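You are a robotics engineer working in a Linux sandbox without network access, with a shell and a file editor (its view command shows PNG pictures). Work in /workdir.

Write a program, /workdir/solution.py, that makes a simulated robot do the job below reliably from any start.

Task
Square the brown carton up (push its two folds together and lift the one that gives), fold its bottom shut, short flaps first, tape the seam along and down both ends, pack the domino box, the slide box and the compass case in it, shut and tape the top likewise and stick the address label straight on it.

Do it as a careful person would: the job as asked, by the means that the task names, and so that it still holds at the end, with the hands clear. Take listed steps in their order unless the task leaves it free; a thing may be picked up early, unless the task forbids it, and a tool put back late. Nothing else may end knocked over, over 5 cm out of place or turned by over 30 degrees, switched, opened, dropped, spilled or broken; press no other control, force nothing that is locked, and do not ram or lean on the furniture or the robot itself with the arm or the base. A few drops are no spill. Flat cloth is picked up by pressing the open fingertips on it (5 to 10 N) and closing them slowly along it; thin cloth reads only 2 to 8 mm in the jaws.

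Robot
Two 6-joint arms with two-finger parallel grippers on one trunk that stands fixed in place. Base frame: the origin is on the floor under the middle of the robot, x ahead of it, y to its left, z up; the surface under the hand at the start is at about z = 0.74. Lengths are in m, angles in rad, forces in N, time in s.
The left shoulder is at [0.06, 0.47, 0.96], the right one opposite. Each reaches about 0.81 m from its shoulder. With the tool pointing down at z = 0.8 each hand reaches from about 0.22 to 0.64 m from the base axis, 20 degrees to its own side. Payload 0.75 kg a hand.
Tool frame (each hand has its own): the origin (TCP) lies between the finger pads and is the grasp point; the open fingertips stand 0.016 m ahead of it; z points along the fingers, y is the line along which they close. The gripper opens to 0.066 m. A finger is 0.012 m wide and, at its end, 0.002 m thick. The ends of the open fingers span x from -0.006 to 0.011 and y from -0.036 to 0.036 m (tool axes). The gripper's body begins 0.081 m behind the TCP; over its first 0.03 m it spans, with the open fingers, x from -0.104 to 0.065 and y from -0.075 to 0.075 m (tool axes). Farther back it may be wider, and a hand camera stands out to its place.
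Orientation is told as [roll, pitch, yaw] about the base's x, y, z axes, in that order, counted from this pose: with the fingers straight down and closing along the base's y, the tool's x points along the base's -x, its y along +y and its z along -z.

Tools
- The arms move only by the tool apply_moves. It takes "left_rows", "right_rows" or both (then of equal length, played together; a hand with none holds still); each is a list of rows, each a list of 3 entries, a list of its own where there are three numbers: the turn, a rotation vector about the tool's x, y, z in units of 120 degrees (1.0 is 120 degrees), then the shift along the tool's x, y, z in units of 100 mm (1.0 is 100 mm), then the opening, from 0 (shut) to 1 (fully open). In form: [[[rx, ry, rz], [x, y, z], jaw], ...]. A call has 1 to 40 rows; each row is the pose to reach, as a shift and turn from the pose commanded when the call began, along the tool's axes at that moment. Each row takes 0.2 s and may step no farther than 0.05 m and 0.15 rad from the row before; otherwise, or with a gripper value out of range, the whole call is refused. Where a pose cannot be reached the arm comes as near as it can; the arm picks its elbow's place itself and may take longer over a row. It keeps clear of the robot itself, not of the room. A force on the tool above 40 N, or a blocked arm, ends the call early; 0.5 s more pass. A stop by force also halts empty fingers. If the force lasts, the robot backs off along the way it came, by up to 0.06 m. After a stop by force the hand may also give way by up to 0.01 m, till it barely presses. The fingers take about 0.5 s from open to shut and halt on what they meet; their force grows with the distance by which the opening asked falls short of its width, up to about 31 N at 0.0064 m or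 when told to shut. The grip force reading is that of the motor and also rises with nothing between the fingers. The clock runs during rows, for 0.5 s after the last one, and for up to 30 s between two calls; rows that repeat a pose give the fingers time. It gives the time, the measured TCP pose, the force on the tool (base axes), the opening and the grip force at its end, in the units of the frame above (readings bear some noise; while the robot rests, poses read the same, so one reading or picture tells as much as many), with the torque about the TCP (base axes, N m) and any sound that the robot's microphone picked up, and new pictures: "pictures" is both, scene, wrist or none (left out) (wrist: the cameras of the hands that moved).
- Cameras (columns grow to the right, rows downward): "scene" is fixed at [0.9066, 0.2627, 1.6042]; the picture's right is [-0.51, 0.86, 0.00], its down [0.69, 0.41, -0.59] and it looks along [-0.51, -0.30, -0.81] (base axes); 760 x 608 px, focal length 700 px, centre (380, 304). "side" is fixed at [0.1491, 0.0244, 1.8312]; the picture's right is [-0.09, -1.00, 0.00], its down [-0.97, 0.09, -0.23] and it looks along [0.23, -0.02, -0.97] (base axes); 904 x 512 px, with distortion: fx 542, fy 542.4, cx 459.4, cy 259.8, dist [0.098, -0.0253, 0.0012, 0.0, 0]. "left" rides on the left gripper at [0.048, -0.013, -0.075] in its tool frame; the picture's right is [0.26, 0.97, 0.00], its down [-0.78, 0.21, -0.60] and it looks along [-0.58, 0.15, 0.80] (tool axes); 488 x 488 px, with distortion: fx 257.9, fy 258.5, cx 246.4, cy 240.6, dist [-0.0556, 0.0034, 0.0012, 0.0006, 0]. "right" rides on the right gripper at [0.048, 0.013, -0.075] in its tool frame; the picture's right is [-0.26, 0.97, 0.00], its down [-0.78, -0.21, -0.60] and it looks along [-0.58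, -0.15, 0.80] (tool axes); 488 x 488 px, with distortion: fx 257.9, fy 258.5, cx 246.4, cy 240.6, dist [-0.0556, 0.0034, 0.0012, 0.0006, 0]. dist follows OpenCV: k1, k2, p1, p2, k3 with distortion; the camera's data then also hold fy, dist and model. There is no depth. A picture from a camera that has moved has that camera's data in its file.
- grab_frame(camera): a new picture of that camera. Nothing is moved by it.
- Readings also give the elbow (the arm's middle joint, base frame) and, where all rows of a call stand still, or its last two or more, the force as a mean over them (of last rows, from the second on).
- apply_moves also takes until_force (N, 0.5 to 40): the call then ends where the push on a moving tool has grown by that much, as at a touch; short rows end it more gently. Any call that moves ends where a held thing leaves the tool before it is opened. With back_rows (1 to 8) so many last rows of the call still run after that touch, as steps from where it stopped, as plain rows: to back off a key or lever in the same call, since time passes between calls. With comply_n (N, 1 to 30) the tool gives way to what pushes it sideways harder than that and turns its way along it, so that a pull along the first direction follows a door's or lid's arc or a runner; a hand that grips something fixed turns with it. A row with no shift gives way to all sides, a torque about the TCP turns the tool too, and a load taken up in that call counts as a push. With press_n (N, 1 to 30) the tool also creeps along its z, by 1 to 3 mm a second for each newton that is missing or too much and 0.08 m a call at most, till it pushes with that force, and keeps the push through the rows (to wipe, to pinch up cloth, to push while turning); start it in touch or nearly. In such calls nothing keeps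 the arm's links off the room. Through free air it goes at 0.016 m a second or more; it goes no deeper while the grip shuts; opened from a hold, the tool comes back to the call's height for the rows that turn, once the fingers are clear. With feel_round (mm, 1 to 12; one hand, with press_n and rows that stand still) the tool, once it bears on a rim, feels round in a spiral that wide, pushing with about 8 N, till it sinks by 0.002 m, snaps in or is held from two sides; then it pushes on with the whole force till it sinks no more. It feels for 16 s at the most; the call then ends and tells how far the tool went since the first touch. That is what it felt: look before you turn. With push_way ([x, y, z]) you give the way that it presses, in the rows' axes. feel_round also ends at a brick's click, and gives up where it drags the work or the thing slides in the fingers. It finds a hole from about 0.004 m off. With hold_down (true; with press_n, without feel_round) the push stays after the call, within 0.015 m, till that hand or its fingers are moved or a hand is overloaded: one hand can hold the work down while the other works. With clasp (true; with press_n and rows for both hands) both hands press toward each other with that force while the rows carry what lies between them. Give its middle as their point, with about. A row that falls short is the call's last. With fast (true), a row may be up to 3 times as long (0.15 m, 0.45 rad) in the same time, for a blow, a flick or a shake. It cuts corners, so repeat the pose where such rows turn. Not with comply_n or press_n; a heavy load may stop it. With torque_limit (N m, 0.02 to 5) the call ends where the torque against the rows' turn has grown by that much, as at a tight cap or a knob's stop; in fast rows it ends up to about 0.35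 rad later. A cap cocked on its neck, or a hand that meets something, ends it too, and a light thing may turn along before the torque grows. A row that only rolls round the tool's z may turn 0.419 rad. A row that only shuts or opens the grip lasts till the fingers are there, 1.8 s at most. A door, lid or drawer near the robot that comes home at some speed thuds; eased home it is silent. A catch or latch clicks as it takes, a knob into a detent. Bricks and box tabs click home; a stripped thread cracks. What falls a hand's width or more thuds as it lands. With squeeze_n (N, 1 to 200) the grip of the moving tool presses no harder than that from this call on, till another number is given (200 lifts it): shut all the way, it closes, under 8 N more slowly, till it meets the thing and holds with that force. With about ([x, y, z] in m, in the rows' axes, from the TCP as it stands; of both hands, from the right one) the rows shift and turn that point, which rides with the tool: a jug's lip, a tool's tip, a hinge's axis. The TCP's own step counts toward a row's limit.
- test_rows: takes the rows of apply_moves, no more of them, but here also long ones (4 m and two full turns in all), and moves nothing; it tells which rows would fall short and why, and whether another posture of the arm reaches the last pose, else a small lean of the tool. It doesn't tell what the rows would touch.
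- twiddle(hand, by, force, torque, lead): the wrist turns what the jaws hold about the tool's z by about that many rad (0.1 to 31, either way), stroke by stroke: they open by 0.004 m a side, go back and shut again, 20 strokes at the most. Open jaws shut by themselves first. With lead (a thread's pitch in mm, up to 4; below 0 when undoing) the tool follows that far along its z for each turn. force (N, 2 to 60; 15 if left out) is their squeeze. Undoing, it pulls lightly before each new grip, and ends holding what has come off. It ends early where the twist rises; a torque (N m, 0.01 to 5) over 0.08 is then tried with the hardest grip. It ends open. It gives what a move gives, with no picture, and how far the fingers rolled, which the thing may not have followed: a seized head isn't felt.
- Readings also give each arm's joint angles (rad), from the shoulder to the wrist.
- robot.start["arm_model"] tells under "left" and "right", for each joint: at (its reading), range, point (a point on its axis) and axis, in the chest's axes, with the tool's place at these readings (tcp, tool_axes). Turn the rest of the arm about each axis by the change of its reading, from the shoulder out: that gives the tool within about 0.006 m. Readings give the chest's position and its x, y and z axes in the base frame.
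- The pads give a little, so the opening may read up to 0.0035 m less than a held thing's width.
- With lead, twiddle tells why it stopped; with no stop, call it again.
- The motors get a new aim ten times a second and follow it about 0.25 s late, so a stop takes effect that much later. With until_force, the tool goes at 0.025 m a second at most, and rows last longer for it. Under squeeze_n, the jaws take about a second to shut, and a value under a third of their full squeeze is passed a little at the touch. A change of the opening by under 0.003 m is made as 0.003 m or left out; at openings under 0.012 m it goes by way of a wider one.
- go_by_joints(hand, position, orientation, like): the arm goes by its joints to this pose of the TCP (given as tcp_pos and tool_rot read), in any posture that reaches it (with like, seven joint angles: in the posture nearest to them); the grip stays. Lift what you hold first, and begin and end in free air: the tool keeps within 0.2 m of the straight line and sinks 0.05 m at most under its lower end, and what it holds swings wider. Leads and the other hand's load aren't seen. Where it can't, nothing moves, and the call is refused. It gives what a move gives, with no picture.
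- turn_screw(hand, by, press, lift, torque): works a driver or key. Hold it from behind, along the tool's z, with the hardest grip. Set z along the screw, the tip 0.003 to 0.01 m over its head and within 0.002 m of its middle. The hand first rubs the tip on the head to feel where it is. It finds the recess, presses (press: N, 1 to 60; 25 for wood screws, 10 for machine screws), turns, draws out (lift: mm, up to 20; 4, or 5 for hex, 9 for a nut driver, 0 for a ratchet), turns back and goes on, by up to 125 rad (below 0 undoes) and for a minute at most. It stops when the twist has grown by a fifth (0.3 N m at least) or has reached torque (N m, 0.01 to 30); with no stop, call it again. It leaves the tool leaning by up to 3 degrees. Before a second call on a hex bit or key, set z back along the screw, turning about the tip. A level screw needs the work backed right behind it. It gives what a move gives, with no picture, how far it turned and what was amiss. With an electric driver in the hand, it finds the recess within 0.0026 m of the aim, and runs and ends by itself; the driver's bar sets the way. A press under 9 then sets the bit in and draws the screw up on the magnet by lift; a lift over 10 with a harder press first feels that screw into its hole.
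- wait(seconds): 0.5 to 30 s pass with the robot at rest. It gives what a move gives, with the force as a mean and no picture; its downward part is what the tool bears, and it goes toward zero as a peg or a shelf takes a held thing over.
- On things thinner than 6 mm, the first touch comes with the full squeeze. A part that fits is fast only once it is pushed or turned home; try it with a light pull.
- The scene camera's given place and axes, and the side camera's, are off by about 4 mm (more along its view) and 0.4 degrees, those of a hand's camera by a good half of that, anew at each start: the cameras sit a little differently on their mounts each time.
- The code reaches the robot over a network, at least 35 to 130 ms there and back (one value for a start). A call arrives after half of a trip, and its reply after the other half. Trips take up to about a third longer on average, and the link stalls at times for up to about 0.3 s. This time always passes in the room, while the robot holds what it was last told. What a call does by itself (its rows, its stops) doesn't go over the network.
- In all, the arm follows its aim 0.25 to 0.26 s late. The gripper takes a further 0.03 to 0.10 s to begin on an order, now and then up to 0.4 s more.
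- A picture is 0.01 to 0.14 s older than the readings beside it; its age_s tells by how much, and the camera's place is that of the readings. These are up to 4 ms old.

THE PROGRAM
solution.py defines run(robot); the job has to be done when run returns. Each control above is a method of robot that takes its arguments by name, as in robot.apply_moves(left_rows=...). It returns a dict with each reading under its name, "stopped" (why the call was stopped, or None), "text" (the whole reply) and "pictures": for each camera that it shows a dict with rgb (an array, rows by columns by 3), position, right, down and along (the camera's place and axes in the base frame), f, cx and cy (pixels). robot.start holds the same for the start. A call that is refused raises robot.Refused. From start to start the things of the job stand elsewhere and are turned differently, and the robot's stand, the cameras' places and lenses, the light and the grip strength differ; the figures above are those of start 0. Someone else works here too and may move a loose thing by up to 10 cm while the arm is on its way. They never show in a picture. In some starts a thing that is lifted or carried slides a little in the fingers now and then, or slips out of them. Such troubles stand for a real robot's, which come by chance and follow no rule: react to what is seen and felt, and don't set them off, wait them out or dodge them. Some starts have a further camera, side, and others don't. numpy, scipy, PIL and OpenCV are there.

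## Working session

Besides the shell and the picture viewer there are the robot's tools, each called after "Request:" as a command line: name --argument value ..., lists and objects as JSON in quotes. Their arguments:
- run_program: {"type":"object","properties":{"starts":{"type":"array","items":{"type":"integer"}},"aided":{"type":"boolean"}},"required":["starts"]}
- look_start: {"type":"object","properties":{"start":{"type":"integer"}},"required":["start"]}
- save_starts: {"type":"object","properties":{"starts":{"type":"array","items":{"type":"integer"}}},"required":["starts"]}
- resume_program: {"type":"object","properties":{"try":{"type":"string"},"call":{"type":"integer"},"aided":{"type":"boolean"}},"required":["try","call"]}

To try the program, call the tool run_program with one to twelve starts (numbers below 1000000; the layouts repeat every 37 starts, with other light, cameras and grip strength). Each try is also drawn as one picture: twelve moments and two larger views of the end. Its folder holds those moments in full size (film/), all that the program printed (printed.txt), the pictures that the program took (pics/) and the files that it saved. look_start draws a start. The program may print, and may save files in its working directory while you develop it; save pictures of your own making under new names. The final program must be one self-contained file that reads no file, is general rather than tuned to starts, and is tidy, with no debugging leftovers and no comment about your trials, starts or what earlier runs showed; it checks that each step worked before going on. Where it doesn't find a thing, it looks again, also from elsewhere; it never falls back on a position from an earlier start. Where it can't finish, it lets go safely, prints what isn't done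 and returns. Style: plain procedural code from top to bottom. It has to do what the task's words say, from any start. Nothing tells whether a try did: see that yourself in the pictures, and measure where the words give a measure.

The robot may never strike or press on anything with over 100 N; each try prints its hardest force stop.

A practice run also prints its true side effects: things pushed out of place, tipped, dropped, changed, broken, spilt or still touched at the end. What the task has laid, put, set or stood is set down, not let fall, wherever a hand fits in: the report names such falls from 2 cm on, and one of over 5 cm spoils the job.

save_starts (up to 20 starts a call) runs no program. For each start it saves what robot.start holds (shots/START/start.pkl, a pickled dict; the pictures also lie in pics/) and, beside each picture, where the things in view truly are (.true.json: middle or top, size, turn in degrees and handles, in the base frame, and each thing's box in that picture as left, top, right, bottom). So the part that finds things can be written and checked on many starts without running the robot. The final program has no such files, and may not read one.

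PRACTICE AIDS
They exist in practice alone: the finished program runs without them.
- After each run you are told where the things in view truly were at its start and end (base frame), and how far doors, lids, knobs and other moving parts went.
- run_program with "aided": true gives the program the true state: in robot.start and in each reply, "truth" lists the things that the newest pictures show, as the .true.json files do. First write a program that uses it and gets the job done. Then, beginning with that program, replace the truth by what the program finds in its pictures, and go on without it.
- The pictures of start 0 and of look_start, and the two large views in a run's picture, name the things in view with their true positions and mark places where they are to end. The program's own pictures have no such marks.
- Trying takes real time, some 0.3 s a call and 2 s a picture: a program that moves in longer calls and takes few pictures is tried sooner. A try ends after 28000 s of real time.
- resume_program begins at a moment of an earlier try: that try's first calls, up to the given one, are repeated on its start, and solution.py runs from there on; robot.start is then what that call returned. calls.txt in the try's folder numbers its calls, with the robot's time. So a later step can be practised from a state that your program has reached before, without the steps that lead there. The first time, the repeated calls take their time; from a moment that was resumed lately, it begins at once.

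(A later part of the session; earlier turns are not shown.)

View /workdir/tmp/a.png

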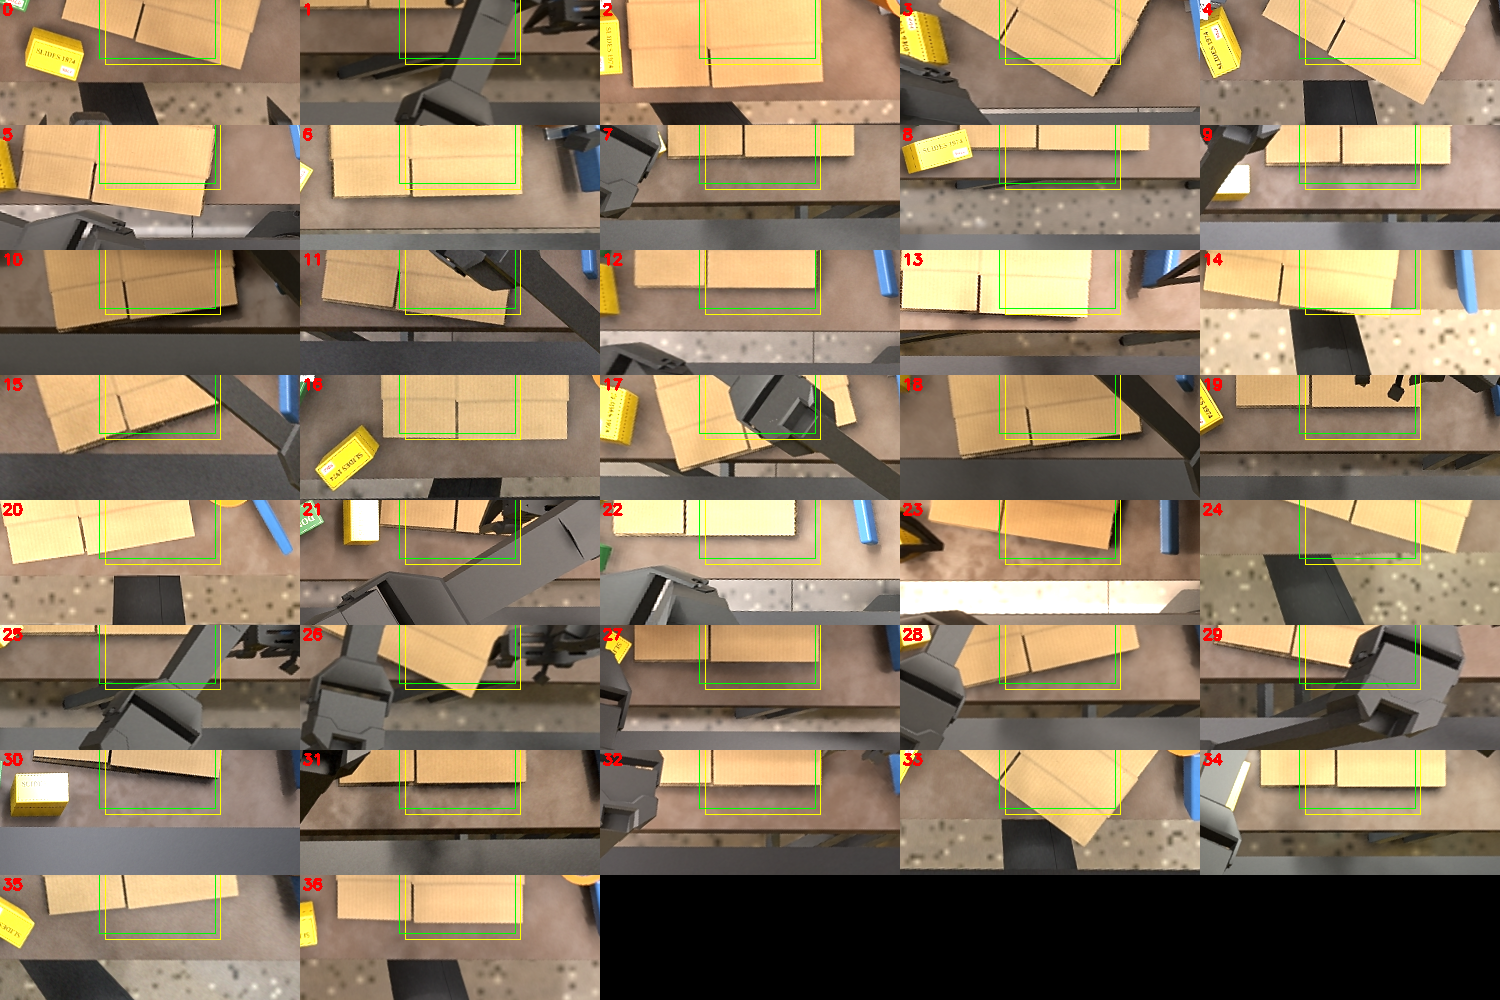

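```bash
cd /workdir/runs/082_start25/pics; python3 - <<'E'
import cv2, numpy as np
ims=[]
for n,(x0,y0,x1,y1) in (('212_side',(380,210,640,470)),('220_side',(380,210,640,470)),('223_side',(380,210,640,470)),('213_scene',(350,130,560,340)),('224_scene',(350,130,560,340))):
    im=cv2.imread(n+'.png')[y0:y1,x0:x1]; ims.append(cv2.resize(np.clip(im*1.4,0,255).astype(np.uint8),(520,520),interpolation=cv2.INTER_CUBIC))
ims.append(ims[0]*0)
cv2.imwrite('/workdir/tmp/a.png',np.vstack([np.hstack(ims[:3]),np.hstack(ims[3:])]))
E
cd /workdir/dev; cat p4_start.py; sed -n 30,218p p6_room.py
```

```text
# ----------------------------------------------------------- getting ready

def begin(robot):
    LINK.update(robot=robot, last=robot.start)
    for name, picture in robot.start['pictures'].items():
        if name not in LINK.get('without', ()):  # DEV
            S['cal'][name] = np.zeros(18 if name in HANDS else 6)
    for hand in HANDS:
        S['mount'][hand] = view(hand, robot.start['pictures'][hand])['told']
        S['jaw'][hand] = 1.0
        resync(hand)
    S['things']['board'] = ([pose([0.74, 0, 0.84], rot(Y, 30))], [np.array([0.07, 0.4, 0.2])])
    S['things']['unknown'] = ([pose([0.5, 0, TABLE])], [np.array([0.3, 0.7, 0.08])])


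def survey_postures(hand, target, count):
    """Postures that show the target to the hand's camera and differ as much as can be."""
    rng, blocks, other, found = np.random.default_rng(1), obstacles(), other_arm(hand), []
    for _ in range(20000):
        eye = target + rng.uniform([-0.2, -0.22, 0.17], [0.12, 0.22, 0.36])
        T = camera_on(hand, eye, target + rng.uniform(-0.05, 0.05, 3) * [1, 1, 0], rng.normal(size=3))
        found += [q for q in postures(hand, T) if margin(q) > 0.2 and q[4] > 0.35 and abs(q[3]) < 1.7
                  and clearance(hand, q, blocks, 1, other) > 0.025]
        if len(found) >= 150:
            break
    check(len(found) > count, 'the %s camera can not be brought to the carton' % hand)
    spaced = np.array(found) / np.std(found, 0)
    chosen = [0]
    while len(chosen) < count:
        chosen.append(cdist(spaced, spaced[chosen]).min(1).argmax())
    return sorted((found[k] for k in chosen), key=lambda q: q[5] + q[3])


def sight_flat_carton():
    """The fixed cameras' pictures of the flat carton, its place, and points on its face."""
    fixed = look(*fixed_cameras())
    *place, match = find_flat_carton(fixed)
    if match < 0.3:
        watch(np.array([0.42, 0, TABLE]), distance=0.42)
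        *place, match = find_flat_carton(fixed + look(*HANDS))
        park()
    log('flat', np.array(place), match)  # DEV
    check(match > 0.15, 'the flat carton is not to be seen')
    face = apply(planar(*place), lattice((-0.14, 0.14), (-0.08, 0.08), 0.008))
    for v in fixed:
        balance([v], face, CARD_COLOUR)
    return fixed, np.array(place), face


def learn_arms():
    """Find the flat carton and calibrate both arms and all cameras on it."""
    park()
    fixed, place, _ = sight_flat_carton()
    groups, places, todo = [fixed], [place], list(HANDS)
    while todo:
        own = []
        for q in survey_postures(todo[0], np.r_[places[-1][:2], TABLE], 11):
            travel(todo[0], q)
            own += look(todo[0])
        park(todo[0])
        fixed, place, face = sight_flat_carton()
        if np.all(np.abs(place - places[-1]) < [0.009, 0.009, 0.04]):
            balance(own, face, CARD_COLOUR)
            groups[-1] += own
            todo.pop(0)
        else:
            check(len(groups) < 4, 'the carton does not stay in place')
            groups.append(fixed)
            places.append(place)
    places, spread, counts = calibrate(groups, places, [40, 30, 20, 10, 5, 3, 3])
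    log(places, ' '.join('%d/%d' % tuple(c) for c in counts), *[np.r_[np.degrees(S['cal'][h][:6]), S['cal'][h][6:9] * 1000].round(1) for h in HANDS], sep='\n')  # DEV
    check(counts[:, 0].sum() > 0.5 * counts[:, 1].sum(), 'the cameras do not agree about the carton')
    note_carton(lying(*places[-1], FLAT[0]), FLAT)
    note_offset(places[-1])  # DEV


def map_table(views):
    """Outline of the part of the table that is seen, as the planes of its sides."""
    cell, middle = 0.01, np.array([0.45, 0.0])
    seen = sum(level_map(v, colour_votes(v, is_table), middle, 0.7, TABLE, cell) for v in views) > 0.5
    seen[:, :int((0.2 - middle[0] + 0.7) / cell)] = False
    cells = np.argwhere(cv2.morphologyEx(seen.astype(np.uint8), cv2.MORPH_OPEN, np.ones((4, 4))))[:, ::-1] * cell - 0.7 + middle
    feet = np.vstack([block_corners(*S['things'][name]).reshape(-1, 3)[:, :2] for name in KINDS])
    within = np.all((cells > feet.min(0) - 0.15) & (cells < feet.max(0) + 0.15), 1)
    S['table'] = ConvexHull(np.vstack([cells[within], feet])).equations


def find_things():
    views = look(*fixed_cameras(), *HANDS)
    for name in KINDS:
        side = -1 if name in ('tape gun', 'compass case') else 1
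        find_thing(name, views, [(np.array([0.42, s * 0.3]), 0.28) for s in (side, -side)])
    del S['things']['unknown']
    S['home'] = S['place']['tape gun']
    map_table(views)
    keep('things', pack_views(views))  # DEV


def find_thing(name, views, regions):
    """Look for a thing in these regions (middle, reach); failing that, again from elsewhere."""
    for attempt in range(3):
        for middle, reach in regions:
            T = fit_thing(name, views, middle, reach)
            if T is not None:
                if name in BOXES and name in S['place'] and T[:3, 0] @ S['place'][name][:3, 0] < 0:
                    T = T @ pose(R=rot(Z, 180))
                note_thing(name, T)
                return T
        check(attempt < 2, 'the %s is not to be seen' % name)
        middle = regions[0][0]
        hand = hand_for(middle)
        park(hand) if attempt else watch(np.r_[middle, TABLE], [hand], 0.3)
        views, regions = look(*fixed_cameras(), hand), [(middle, reach + 0.08) for middle, reach in regions]


def hand_for(point):
    return HANDS[int(point[1] < 0)]


def glance():
    """Note things that have been moved."""
    views = look(*fixed_cameras())
    for name, T in list(S['place'].items()):
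        seen = fit_thing(name, views, T[:2, 3], 0.13)
        if seen is not None and gap(seen, T)[0] > 0.012:
            note_thing(name, seen)
            note_moved(name, T)


def note_moved(name, before):
    """Where someone else has put the gun is where it belongs from then on."""
    if name == 'tape gun' and gap(before, S['place'][name])[0] > 0.02:
        S['home'] = S['place'][name]


def approach(hand, name, plan, jaw):
    """Go to the start of a planned path to a thing and look at it; plan anew where it has been moved."""
    for _ in range(4):
        before = S['place'][name]
        mark, q, path = plan(before)
        check(mark > 0, 'the %s hand has no room to take the %s' % (hand, name))
        travel(hand, q[0], jaw, 0.012)
        views = look(*fixed_cameras(), hand)
        now = find_thing(name, views, [(before[:2, 3], 0.13)])
        note_moved(name, before)
        distance, angle = gap(before, now)
        if distance < 0.012 and angle < 0.12:
            close = sharpen(name, views[-1:], now, 0.005 * (name == 'label'))
            note_thing(name, now if close is None else close)
            return [S['place'][name] @ inv(before) @ T for T in path]
    raise Failed('the %s does not stay in place' % name)
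    """Tool pose in a box's frame, with the fingers down its long sides."""
    return tip([along, 0, BOXES[name][0][2] - 0.014], rot(Y, -lean) @ DOWN)


def plan_packing(name, T):
    options = [(plan_box(name, T, [box_grasp(name, 0.043 - STOWAGE[name][0], lean)]), lean) for lean in (28, 22, 34)]
    return max(options, key=lambda option: min(option[0][0], 0.15))[0]


def plan_box(name, T, grasps):
    blocks = obstacles([name])
    paths = [[shifted(T @ pose(R=rot(Z, half)) @ G, d * Z) for d in (0.06, 0)] for G in grasps for half in (0, 180)]
    return choose(hand_for(T[:3, 3]), paths, blocks, 1)


def handy(name, T):
    """Whether a thing can be taken from this place while the carton stands at its site."""
    if name == 'tape gun':
        S['things']['site'] = ([planar(*SITE, TURNED)], [np.array([0.12, 0.085, 0.2])])
        mark = plan_gun(T)[0]
    else:
        S['things']['site'] = ([planar(*SITE, ALONG)], [np.array([0.125, 0.09, 0.18])])
        mark = plan_packing(name, T)[0]
    del S['things']['site']
    return mark > 0.06


def balls_over(T, half, radius):
    """Balls that cover the footprint of a block."""
    spans = [np.linspace(-h, h, int(h / radius) + 2) for h in half[:2]]
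    points = apply(T, np.stack(np.meshgrid(*spans, [0]), -1).reshape(-1, 3))
    return np.c_[points[:, :2], np.full((len(points), 2), [TABLE + 0.015, radius])]


def thing_balls(name, T, radius):
    return np.vstack([balls_over(T @ P, half, radius) for P, half in KINDS[name][2]])


def room_of(name, T, zone):
    """Distance of a thing in some pose from a zone that is given as balls."""
    blocks = np.array([T @ P for P, _ in KINDS[name][2]]), np.array([half for _, half in KINDS[name][2]])
    return distances(zone[:, :3], zone[:, 3], blocks).min()


def site_zone():
    return np.vstack([[*SITE, TABLE + 0.025, 0.156], balls_over(planar(*STAND, ALONG), [0.13, 0.078], 0.012)])


def free_place(name, zone, ignore=()):
    """The nearest pose on the table for a thing, outside the zone and clear of the other things."""
    now = S['place'][name]
    others = [thing_balls(n, T, 0.008 if name == 'tape gun' else 0.02) for n, T in S['place'].items() if n not in (name, *ignore)]
    zone = np.vstack([zone, *others])
    places = [(x, y) for x in np.arange(0.27, 0.6, 0.015) for y in np.arange(0.12, 0.6, 0.015) * np.sign(now[1, 3])]
    for x, y in sorted(places, key=lambda p: np.hypot(*(p - now[:2, 3]))):
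        for yaw in (0,) if name == 'tape gun' else (0, 0.5, -0.5, 1, -1, 1.5):
            T = planar(x, y, yaw_of(now) + yaw, now[2, 3])
            foot = thing_balls(name, T, 0.05)[:, :2]
            if np.max(foot @ S['table'][:, :2].T + S['table'][:, 2]) < 0 and room_of(name, T, zone) > 0.006 and handy(name, T):
                return T
    raise Failed('there is no free place for the %s' % name)


def note_held(hand, name, balls):
    S['rest'][name], S['held'][hand], S['load'][hand] = S['place'].pop(name), name, balls
    if name != 'label':
        del S['things'][name]


def unload(hand):
    for key in ('held', 'load', 'point', 'weight'):
        S[key].pop(hand, None)


def take_box(name, plan):
    """Grasp a box and lift it; gives the hand."""
    hand, half = hand_for(S['place'][name][:3, 3]), BOXES[name][0]
    above, T = approach(hand, name, plan, 1)
    for goal, step in ((shifted(T, 0.022 * Z), 0.015), (T, 0.008)):
        move(**{hand: goal}, step=step)
        settle(**{hand: goal}, tries=2)
    grip(**{hand: 0}, rest=5)
    check(holds(hand, 2 * half[1]), 'the %s is not between the fingers' % name)
    S['box grasp'] = inv(S['place'][name]) @ T
    note_held(hand, name, np.c_[apply(inv(S['box grasp']), np.outer(np.linspace(-1, 1, 5), X * (half[0] - 0.02))), [0.033] * 5])
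    move(**{hand: above}, step=0.012)
    return hand


def check_box(hand):
    name = S['held'][hand]
    check(holds(hand, 2 * BOXES[name][0][1]), 'the %s has slipped out of the hand' % name)


def put_box(hand, goal):
    """Set the box in the hand down on the table."""
    name = S['held'][hand]
    check_box(hand)
    paths = [[shifted(goal @ pose(R=rot(Z, a)) @ S['box grasp'], d * Z) for d in (0.06, 0.002)] for a in (0, 180)]
    _, q, path = choose(hand, paths, obstacles(), 0.85, first=-1)
    check(q is not None, 'the %s can not be put down' % name)
    travel(hand, q[0], None, 0.012)
    move(**{hand: path[1]}, step=0.01)
    settle(**{hand: path[1]}, tries=1)
    unload(hand)
    note_thing(name, goal)
    grip(**{hand: 1})
    move(**{hand: path[0]}, step=0.015)
    find_thing(name, look(*fixed_cameras(), hand), [(goal[:2, 3], 0.05), (goal[:2, 3], 0.3)])


def holds(hand, size):
    return abs(width(hand) - size + 0.0015) < 0.007


def shift_box(name, goal):
    grasps = [box_grasp(name, along * (BOXES[name][0][0] - 0.018), lean) for along in (0, 1, -1) for lean in (0, 20, 40, -20)]

    def plan(T):
        options = [(plan_box(name, T, [G]), plan_box(name, goal, [G])[0], G) for G in grasps]
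        return max(options, key=lambda o: min(o[0][0], o[1], 0.25) - abs(o[2][0, 3]))[0]

    put_box(take_box(name, plan), goal)


def shift_gun(goal):
    """Slide the gun over the table by its handle."""
    above, T = approach('right', 'tape gun', lambda gun: plan_gun(gun, 2), 0.8)
    move(right=T, step=0.015)
    settle(right=T)
    grip(right=0, rest=5)
    check(holds('right', 0.022), 'the tape gun can not be grasped')
    end = min((goal @ pose(GUN_GRASP[:3, 3], rot(Z, yaw) @ GUN_GRASP[:3, :3]) for yaw in range(-20, 21, 5)),
              key=lambda E: gap(E, goal @ GUN_GRASP)[1] + (10 if follow('right', [E]) is None else 0))
    move(right=end, step=0.01)
    note_thing('tape gun', goal)
    grip(right=0.8)
    move(right=shifted(end, 0.08 * Z), step=0.02)
    find_thing('tape gun', look(*fixed_cameras(), 'right'), [(goal[:2, 3], 0.1)])


def flat_place():
    return planar(*S['carton'][:2, 3], yaw_of(S['carton']))


def flat_zone(start, goal):
    """Balls over all the room that sliding and squaring the flat carton takes."""
    balls = [balls_over(between(start, goal, t), [FOLD - 0.008, HEIGHT / 2 + FLAP - 0.008], 0.012) for t in (0.3, 0.65, 1)]
    balls.append(balls_over(goal @ pose([slide_of(goal) - BREADTH / 2, 0, 0]), [LENGTH / 2, HEIGHT / 2 + FLAP - 0.008], 0.012))
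    for hand, T, (_, opening) in zip(HANDS, at_folds(goal, 2, 0, 0.008), fold_jaws(2)):
        q = min(postures(hand, T), key=lambda q: -q[4])
        centres, radii = arm_balls(hand, q, opening)
        balls.append(np.c_[centres, radii + 0.002])
    return np.vstack(balls)


def choose_flat_site():
    """Where to square the carton with the least to be moved out of the way, and the zone to be clear."""
    start, options = flat_place(), []
    for x, y, yaw in [(x, y, yaw) for x, yaw in ((0.458, -90), (0.47, -90), (0.455, -82), (0.44, -82)) for y in np.arange(-0.08, 0.1, 0.01)]:
        goal = planar(x, y, np.radians(yaw))
        zone = flat_zone(start, goal)
        rooms = {name: room_of(name, T, zone) for name, T in S['place'].items()}
        cost = sum({'label': 9, 'tape gun': 2}.get(name, 1) for name, room in rooms.items() if room < 0)
        cost += 300 * max(0, 0.008 - rooms['label']) + 5 * abs(y - 0.04) + 5 * abs(x - 0.458) + 0.02 * abs(yaw + 90)
        options.append((cost, goal, zone))
    return min(options, key=lambda option: option[0])[1:]


def clear_zone(zone, keep_off=np.zeros((0, 4))):
    """Move the boxes and the gun out of a zone, and to where they are easily taken."""
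    def astray(name):
        return name in S['place'] and (room_of(name, S['place'][name], zone) < 0 or not handy(name, S['place'][name]))

    gun = S['place'].get('tape gun')
    goal = free_place('tape gun', np.vstack([zone, keep_off]), ['compass case']) if astray('tape gun') else None
    if goal is not None:
        zone = np.vstack([zone] + [thing_balls('tape gun', between(gun, goal, t), 0.012) for t in (0.5, 1)])
    for name in ('compass case', 'slide box', 'domino box'):
        if astray(name):
            shift_box(name, free_place(name, np.vstack([zone, keep_off])))
    if goal is not None:
        shift_gun(goal)


def make_room():
    S['flat site'], zone = choose_flat_site()
    log('site', S['flat site'][:2, 3], np.degrees(yaw_of(S['flat site'])))  # DEV
    clear_zone(np.vstack([zone, site_zone()]), balls_over(flat_place(), [FOLD, HEIGHT / 2 + FLAP], 0.012))
```

View /workdir/tmp/a.png

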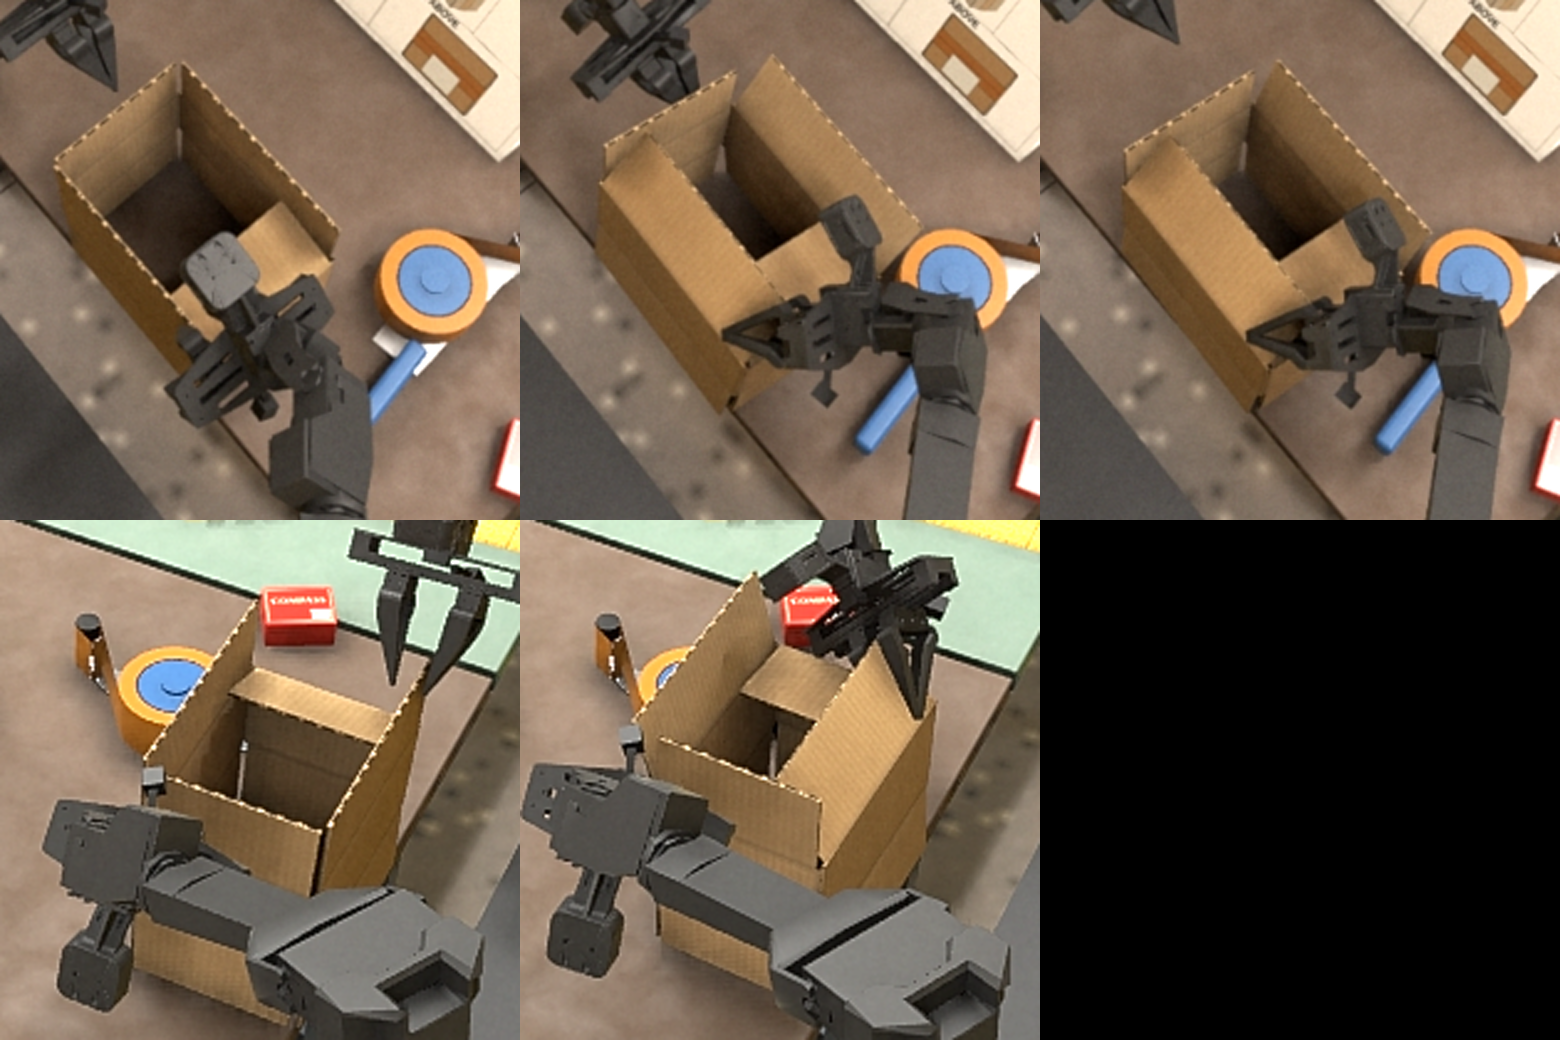

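```bash
cd /workdir/dev; sed -n 1,135p p2_see.py
```

```text
# ----------------------------------------------------------------- cameras

FIXED_PRIOR = np.r_[[0.005] * 3, np.radians([0.4] * 3)]
TABLE_COLOUR, CARD_COLOUR = np.array([119, 100, 84]), np.array([188, 150, 104])


def view(name, picture):
    """A picture with what is needed to place its camera."""
    axes = np.column_stack([picture['right'], picture['down'], picture['along']])
    u, _, vt = np.linalg.svd(axes)
    v = {'name': name, 'rgb': np.asarray(picture['rgb'], np.float32) * S['gain'].get(name, 1), 'told': pose(picture['position'], u @ vt),
         'f': np.array([picture['f'], picture.get('fy', picture['f'])]),
         'c': np.array([picture['cx'], picture['cy']]), 'dist': np.array(picture.get('dist', np.zeros(5)), float),
         'q': {hand: joints(hand) for hand in HANDS}, 'width': {hand: width(hand) for hand in HANDS}}
    if name in HANDS:
        v['told'] = inv(read_pose(name, LINK['last'])) @ v['told']
    v['T'] = camera_pose(v, S['cal'][name])
    return v


def camera_pose(v, cal):
    if v['name'] in HANDS:
        return fk(v['name'], v['q'][v['name']], cal) @ v['told'] @ small(cal[12:])
    return v['told'] @ small(cal)


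def look(*names):
    return [view(name, call('grab_frame', camera=name)['pictures'][name]) for name in names]


def fixed_cameras():
    return [name for name in ('side', 'scene') if name in S['cal']]


def project(v, points, T=None):
    T = v['T'] if T is None else T
    p = (np.asarray(points, float) - T[:3, 3]) @ T[:3, :3]
    z = np.maximum(p[..., 2], 1e-4)
    x, y = p[..., 0] / z, p[..., 1] / z
    k1, k2, p1, p2, k3 = v['dist']
    r = np.minimum(x * x + y * y, 3.0)
    g = 1 + r * (k1 + r * (k2 + r * k3))
    return np.stack([x * g + 2 * p1 * x * y + p2 * (r + 2 * x * x),
                     y * g + p1 * (r + 2 * y * y) + 2 * p2 * x * y], -1) * v['f'] + v['c']


def inside(v, pixels, border=0):
    rows, cols = v['rgb'].shape[:2]
    return np.all((pixels >= border) & (pixels <= [cols - 1 - border, rows - 1 - border]), -1)


def rays(v, pixels):
    K = np.array([[v['f'][0], 0, v['c'][0]], [0, v['f'][1], v['c'][1]], [0, 0, 1]])
    xy = cv2.undistortPoints(np.asarray(pixels, float).reshape(-1, 1, 2), K, v['dist'])[:, 0]
    return np.c_[xy, np.ones(len(xy))] @ v['T'][:3, :3].T


def on_level(v, pixels, z):
    d = rays(v, pixels)
    return v['T'][:3, 3] + d * ((z - v['T'][2, 3]) / d[:, 2:])


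def sample(image, pixels):
    """Image values at fractional pixels."""
    flat = pixels.reshape(-1, 2)[:, ::-1].T
    if image.ndim == 2:
        return map_coordinates(image, flat, order=1, mode='nearest').reshape(pixels.shape[:-1])
    return np.stack([sample(image[..., k], pixels) for k in range(image.shape[2])], -1)


def hsv(rgb):
    rgb = np.asarray(rgb, np.float32)
    out = cv2.cvtColor(rgb.reshape(-1, 1, 3) / 255, cv2.COLOR_RGB2HSV).reshape(rgb.shape) if rgb.size else rgb
    return out[..., 0], out[..., 1], out[..., 2]


def balance(views, points, colour, rank=50):
    """Set a camera's colour balance so that these points, at that rank of yellowness, have the given colour."""
    seen = []
    for v in views:
        pixels = project(v, points)
        seen.append(sample(v['rgb'], pixels[inside(v, pixels, 2) & ~behind_arms(v, points, 0.015)]))
    seen = np.vstack(seen) + 1
    seen = seen[(seen[:, 0] > 1.03 * seen[:, 1]) & (seen[:, 1] > seen[:, 2])]
    if len(seen) < 20:
        return
    seen = seen[np.argsort(seen[:, 1] / seen[:, 2])][len(seen) * (rank - 20) // 100:len(seen) * (rank + 20) // 100]
    gain = (colour / (np.median(seen / seen[:, 1:2], 0) * np.median(seen[:, 1]))).astype(np.float32)
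    S['gain'][views[0]['name']] = S['gain'].get(views[0]['name'], 1) * gain
    for v in views:
        v['rgb'] = v['rgb'] * gain
        v.pop('soft', None)


def is_card(rgb):
    r, g, b = np.moveaxis(np.log(rgb + 1), -1, 0)
    return (r - g > 0.11) & (r - g < 0.36) & (g - b > 0.26) & (g - b < 0.62) & (g > 3.8)


def is_robot(rgb):
    _, s, v = hsv(rgb)
    return (v < 0.17) | ((s < 0.14) & (v < 0.5))


def arm_balls(hand, q, opening):
    """An arm and its hand as balls: centres and radii. The fingers' balls come first."""
    F = chain(hand, q)
    parts = [[x, side * (opening / 2 + y), z, r] for side in (-1, 1) for x, y, z, r in (
        (0.002, 0.002, 0.011, 0.006), (0.002, 0.005, 0, 0.010), (0.002, 0.008, -0.014, 0.014),
        (0.002, 0.012, -0.031, 0.019), (-0.012, 0.016, -0.052, 0.017), (0.014, 0.016, -0.052, 0.017),
        (0, 0.016, -0.07, 0.02))]
    parts += [[x, y, -0.089, 0.018] for x in (-0.017, 0.017) for y in (-0.062, -0.035, 0, 0.035, 0.062)]
    parts += [[0.054, 0.013 * SIGN[hand], -0.081, 0.013], [-0.084, 0, -0.117, 0.029], [-0.045, 0, -0.12, 0.018],
              [0, 0, -0.12, 0.032], [0, 0, -0.155, 0.036], [0, 0, -0.195, 0.04]]
    parts = np.array(parts)
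    fore = apply(F[2], [[0, 0, z] for z in np.arange(0, 0.28, 0.034)])
    upper = apply(F[1], [[0, 0, z] for z in np.arange(0, 0.31, 0.05)])
    return np.vstack([apply(F[5], parts[:, :3]), fore, upper]), np.r_[parts[:, 3], [0.038] * 9, [0.045] * 7]


def behind_arms(v, points, slack=0.004):
    """Which points the arms hide from a camera."""
    eye = v['T'][:3, 3]
    d = points - eye
    far = np.linalg.norm(d, axis=1)
    hidden = np.zeros(len(points), bool)
    for hand in HANDS:
        centres, radii = arm_balls(hand, v['q'][hand], v['width'][hand])
        if hand == v['name']:
            centres, radii = centres[:14], radii[:14] - slack
        along = (d / far[:, None]) @ (centres - eye).T
        off = np.sum((centres - eye) ** 2, 1) - along ** 2
        hidden |= np.any((along > 0) & (along < far[:, None]) & (off < (radii + slack) ** 2), 1)
    return hidden
```

```bash
cd /workdir/dev; sed -n 135,375p p2_see.py
```

```text
    return hidden


def hits(eye, points, poses, halves):
    """For the ray to each point and each block: at what share of the way it enters (inf if never)."""
    R = poses[:, :3, :3]
    o = np.einsum('bi,bij->bj', eye - poses[:, :3, 3], R)
    d = np.einsum('ni,bij->nbj', points - eye, R) + 1e-12
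    a, b = (-halves - o) / d, (halves - o) / d
    enter, leave = np.minimum(a, b).max(2), np.maximum(a, b).min(2)
    return np.where((enter < leave) & (enter > 0), enter, np.inf)


def block_corners(poses, halves):
    signs = np.array([[i, j, k] for i in (-1, 1) for j in (-1, 1) for k in (-1, 1)])
    return np.array([apply(T, signs * half) for T, half in zip(poses, halves)])


def level_map(v, image, centre, reach, z, cell):
    """An image resampled on a level plane; zero where the camera doesn't see it."""
    ticks = np.arange(-round(reach / cell), round(reach / cell) + 1) * cell
    points = np.stack(np.broadcast_arrays(centre[0] + ticks[None], centre[1] + ticks[:, None], z), -1)
    pixels = project(v, points).astype(np.float32)
    return cv2.remap(image.astype(np.float32), pixels[..., 0], pixels[..., 1], cv2.INTER_LINEAR)


def colour_votes(v, colour):
    """Per pixel: 1 for the colour, -1 for another, 0 where the robot is."""
    rgb = cv2.GaussianBlur(v['rgb'], (0, 0), 1.0)
    votes = np.where(colour(rgb), 1.0, -1.0)
    arms = np.zeros(votes.shape, np.uint8)
    for hand in HANDS:
        centres, radii = arm_balls(hand, v['q'][hand], v['width'][hand])
        depths = (centres - v['T'][:3, 3]) @ v['T'][:3, 2]
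        for pixel, radius, depth in zip(project(v, centres), radii, depths):
            if depth > 0.02 and np.abs(pixel).max() < 3000:
                cv2.circle(arms, tuple(pixel.astype(int).tolist()), int((radius + 0.012) / depth * v['f'][0]), 1, -1)
    _, s, value = hsv(rgb)
    votes[(arms > 0) & ((s < 0.22) | (value < 0.3)) & ((votes < 0) | is_robot(rgb))] = 0
    return votes


def search(layers, centre, reach, yaws, cell=0.004):
    """Best place on the table for a shape: x, y, yaw, match. A layer is a view, its votes and solids about the shape's foot."""
    half = int(1.5 * max(np.abs(solid).max() for *_, solids in layers for solid in solids) / cell) + 10
    levels = [TABLE + np.mean([solid[:, 2].mean() for solid in solids]) for *_, solids in layers]
    maps = [level_map(v, votes, centre, reach + half * cell, z, cell) for (v, votes, _), z in zip(layers, levels)]
    best = (0, 0, 0, -np.inf)
    for yaw in yaws:
        score = 0
        for (v, _, solids), z, seen in zip(layers, levels, maps):
            eye, mask = v['T'][:3, 3], np.zeros((2 * half + 1,) * 2, np.uint8)
            for solid in solids:
                d = apply(planar(*centre[:2], yaw), solid) - eye
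                flat = (eye + d * (z - eye[2]) / np.minimum(d[:, 2:], -0.01))[:, :2] - centre[:2]
                hull = cv2.convexHull(np.round((flat / cell + half) * 8).astype(np.int32))
                cv2.fillConvexPoly(mask, hull, 1, shift=3)
            halo = cv2.dilate(mask, np.ones((9, 9), np.uint8)) - mask
            template = mask / max(1, mask.sum()) - 0.6 * halo / max(1, halo.sum())
            score = score + cv2.matchTemplate(seen, template.astype(np.float32), cv2.TM_CCORR) / (1.6 * len(layers))
        row, col = np.unravel_index(np.argmax(score), score.shape)
        if score[row, col] > best[3]:
            middle = (len(score) - 1) / 2
            best = (centre[0] + (col - middle) * cell, centre[1] + (row - middle) * cell, yaw, score[row, col])
    return best


def find_edges(v, points, outward, along, colour, window):
    """Near each projected edge point, the step out of the colour: pixel, normal, found, could be seen."""
    if 'soft' not in v:
        v['soft'] = cv2.GaussianBlur(v['rgb'].astype(np.float32), (0, 0), 0.8)
    pixels = project(v, points)
    t = project(v, points + 1e-3 * along) - pixels
    n = t[:, ::-1] * [1, -1] / (np.linalg.norm(t, axis=1)[:, None] + 1e-9)
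    n *= np.where(np.sum(n * (project(v, points + 1e-3 * outward) - pixels), 1) < 0, -1, 1)[:, None]
    offsets = np.arange(-2 * window - 6, 2 * window + 7) / 2
    line = pixels[:, None] + offsets[:, None] * n[:, None]
    profile = sample(v['soft'], line)
    own, robot, shown = colour(profile), is_robot(profile), inside(v, line, 1)
    a, b = profile[:, 4:-8], profile[:, 8:-4]
    step = np.linalg.norm(a - b, axis=2) / (np.linalg.norm(a + b, axis=2) / 2 + 60)
    valid = own[:, :-12] & shown[:, :-12] & shown[:, 12:] & ~(robot[:, 12:] & (window > 5))
    score = step * valid * np.where(own[:, 12:], 0.7 if colour is is_card else 0.15, 1) * np.exp(-0.5 * (offsets[6:-6] / window) ** 2)
    k = np.clip(score.argmax(1), 1, score.shape[1] - 2)
    low, top, high = (step[np.arange(len(k)), k + i] for i in (-1, 0, 1))
    found = (score[np.arange(len(k)), k] > 0.035) & (top >= 0.97 * low) & (top >= 0.97 * high)
    fine = np.clip((high - low) / (2 * np.maximum(2 * top - low - high, 1e-6)), -1, 1)
    middle = len(offsets) // 2
    return pixels + (offsets[6:-6][k] + fine / 2)[:, None] * n, n, found, shown[:, middle] & ~robot[:, middle - 6]


def refine(views, model, outline, x, sigma, windows, cameras=None):
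    """Fit the numbers x of a model to edges. Gives x, its spread and each view's share of edges found.

    model(x) gives the poses of its bodies, outline(poses, view, window) the edge points to look for.
    """
    x, start, free = np.array(x, float), np.array(x, float), np.flatnonzero(sigma)
    sigma = np.asarray(sigma, float)[free]
    cameras = cameras or (lambda _: [v['T'] for v in views])
    for window in windows:
        poses, matches = model(x), []
        for v, T in zip(views, cameras(x)):
            v['T'] = T
            body, local, outward, along, colour = outline(poses, v, window)
            points, outward, along = (np.einsum('nij,nj->ni', poses[body, :3, :3], a) for a in (local, outward, along))
            pixels, n, found, shown = find_edges(v, points + poses[body, :3, 3], outward, along, colour, window)
            matches.append((body[found], np.c_[local, np.ones(len(local))][found], pixels[found], n[found], shown.sum()))

        def misses(x):
            poses = model(x)
            return [np.sum((project(v, np.einsum('nij,nj->ni', poses[body, :3], local), T) - pixels) * n, 1)
                    for v, T, (body, local, pixels, n, _) in zip(views, cameras(x), matches)]

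        r = np.concatenate(misses(x))
        J = np.column_stack([(np.concatenate(misses(x + 1e-5 * np.eye(len(x))[j])) - r) / 1e-5 for j in free]) * sigma
        now, change = (x - start)[free] / sigma, np.zeros(len(free))
        for scale in np.geomspace(window, max(0.7, window / 6), 8):
            w = 0.5 / (1 + ((r + J @ change) / scale) ** 2) ** 2 / max(1.0, scale)
            H = J.T @ (w[:, None] * J) + np.eye(len(free))
            change = -np.linalg.solve(H, J.T @ (w * r) + now)
        x[free] += change * sigma
    spread = np.zeros(len(x))
    spread[free] = np.sqrt(np.diag(np.linalg.inv(H))) * sigma
    counts = np.array([[np.sum(np.abs(r) < 1.5), match[4]] for r, match in zip(misses(x), matches)])
    for v, T in zip(views, cameras(x)):
        v['T'] = T
    return x, spread, counts


def face_edges(poses, halves, v, faces, spacing):
    """Points along the rims of faces (block, axis, side) that the camera sees, and whether a block lies beyond."""
    body, local, outward, along = [], [], [], []
    for b, axis, side in faces:
        for k in range(3):
            if k != axis:
                m = 3 - k - axis
                count = max(2, int(2 * halves[b, m] / spacing))
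                for s in (-1, 1):
                    p = np.zeros((count, 3))
                    p[:, axis], p[:, k] = side * halves[b, axis], s * halves[b, k]
                    p[:, m] = np.linspace(-1, 1, count) * (halves[b, m] - 0.005)
                    body += [b] * count
                    local.append(p)
                    outward += [s * np.eye(3)[k]] * count
                    along += [np.eye(3)[m]] * count
    body, local, outward, along = np.array(body), np.vstack(local), np.array(outward), np.array(along)
    eye = v['T'][:3, 3]
    points, inner, outer = (np.einsum('nij,nj->ni', poses[body, :3, :3], local + d * outward) + poses[body, :3, 3]
                            for d in (0, -0.003, 0.007))
    keep = inside(v, project(v, points), 2) & ((points - eye) @ v['T'][:3, 2] > 0.02) & ~behind_arms(v, points)
    keep &= (hits(eye, inner, poses, halves).min(1) > 0.995) & (hits(eye, points, poses, halves * 0.98).min(1) > 0.98)
    beyond = hits(eye, outer, poses, halves)
    return body[keep], local[keep], outward[keep], along[keep], beyond[keep]


# -------------------------------------------------------------- the carton

LENGTH, BREADTH, HEIGHT, CARD, FLAP = 0.2205, 0.150, 0.096, 0.0035, 0.0755
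# The carton's x runs along its long walls, its z toward its bottom. The walls are front (-y), right,
# back and left. Its shape is the angle of its corners, then the inward angles of the four bottom
# flaps and the four top flaps.
FLAT = np.r_[np.radians(2), np.zeros(8)]
ON_FRONT = np.column_stack([X, Z, -Y])
PLATES = np.array([[LENGTH / 2, HEIGHT / 2, CARD / 2], [BREADTH / 2, HEIGHT / 2 - CARD, CARD / 2]] * 2
                  + [[LENGTH / 2 - 0.003, FLAP / 2, CARD / 2], [BREADTH / 2 - 0.003, FLAP / 2, CARD / 2]] * 4)


def plates(T, shape):
    """Poses of the four walls and eight flaps; each has its z outward and its y toward the bottom."""
    slant = np.array([np.cos(shape[0]), np.sin(shape[0]), 0])
    runs = [X, slant, -X, -slant]
    middles = [-slant * BREADTH / 2, X * LENGTH / 2, slant * BREADTH / 2, -X * LENGTH / 2]
    out = []
    for run, middle in zip(runs, middles):
        normal = np.array([run[1], -run[0], 0])
        out.append(T @ pose(middle + normal * CARD / 2, np.column_stack([run, Z, normal])))
    for k, angle in enumerate(shape[1:]):
        end = 1 if k < 4 else -1
        hinge = pose([0, end * PLATES[k % 4, 1], 0], turn([-end * angle, 0, 0]))
        out.append(out[k % 4] @ hinge @ pose([0, end * FLAP / 2, 0]))
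    return np.array(out)


def carton_outline(poses, v, window):
    """Edges of the carton to look for: at first only its outline, later also the clear edges within."""
    eye = v['T'][:3, 3]
    facing = np.einsum('bi,bi->b', eye - poses[:, :3, 3], poses[:, :3, 2])
    facing /= np.linalg.norm(eye - poses[:, :3, 3], axis=1)
    faces = [(b, 2, np.sign(f)) for b, f in enumerate(facing) if abs(f) > 0.12]
    body, local, outward, along, beyond = face_edges(poses, PLATES, v, faces, 0.012)
    keep = np.isinf(beyond.min(1))
    if window <= 5:
        other = poses[beyond.argmin(1), :3, 2]
        hinged = np.where(body < 4, outward[:, 0] == 0, outward[:, 1] * np.where(body < 8, 1, -1) < 0)
        creased = np.abs(np.sum(other * poses[body, :3, 2], 1)) < 0.8
        keep |= creased | ((body >= 4) & ~hinged)
    return body[keep], local[keep], outward[keep], along[keep], is_card


def lying(x, y, yaw, corner):
    """The carton's pose when it lies on its front wall, with its middle over x, y."""
    return planar(x, y, yaw, TABLE + CARD + BREADTH / 2 * np.sin(corner)) @ pose(R=ON_FRONT)


def find_flat_carton(views):
    """x, y and yaw of the flat carton, with its short top panel toward the robot's left."""
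    solids = block_corners(plates(lying(0, 0, 0, FLAT[0]), FLAT), PLATES) - TABLE * Z
    for v in views:
        balance([v], lattice((0.25, 0.65), (-0.5, 0.45), TABLE, 40), TABLE_COLOUR, 30)
    layers = [(v, colour_votes(v, is_card), solids) for v in views]
    x, y, yaw, _ = search(layers, np.array([0.42, 0.0]), 0.26, np.radians(np.arange(-170, -10, 5)), 0.006)
    return search(layers, np.array([x, y]), 0.02, yaw + np.radians(np.arange(-4, 5)))


def calibrate(groups, places, windows):
    """Fit arms and cameras to groups of pictures, each of the flat carton at one place."""
    names = list(S['cal'])
    priors = [ARM_PRIOR if name in HANDS else FIXED_PRIOR for name in names]
    cuts = np.cumsum([len(prior) for prior in priors])
    views = [v for group in groups for v in group]
    for k, group in enumerate(groups):
        for v in group:
            v['group'] = k

    def model(x):
        return np.vstack([plates(lying(*place, FLAT[0]), FLAT) for place in x[cuts[-1]:].reshape(-1, 3)])

    def outline(poses, v, window):
        body, *rest = carton_outline(poses[12 * v['group']:12 * v['group'] + 12], v, window)
        return body + 12 * v['group'], *rest

    def cameras(x):
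        cal = dict(zip(names, np.split(x, cuts)))
        return [camera_pose(v, cal[v['name']]) for v in views]

    start = np.r_[np.zeros(cuts[-1]), np.ravel(places)]
    x, spread, counts = refine(views, model, outline, start, np.r_[np.concatenate(priors), [0.02, 0.02, 0.05] * len(groups)],
                               windows, cameras)
    S['cal'] = dict(zip(names, np.split(x, cuts)))
    return x[cuts[-1]:].reshape(-1, 3), spread, counts
```

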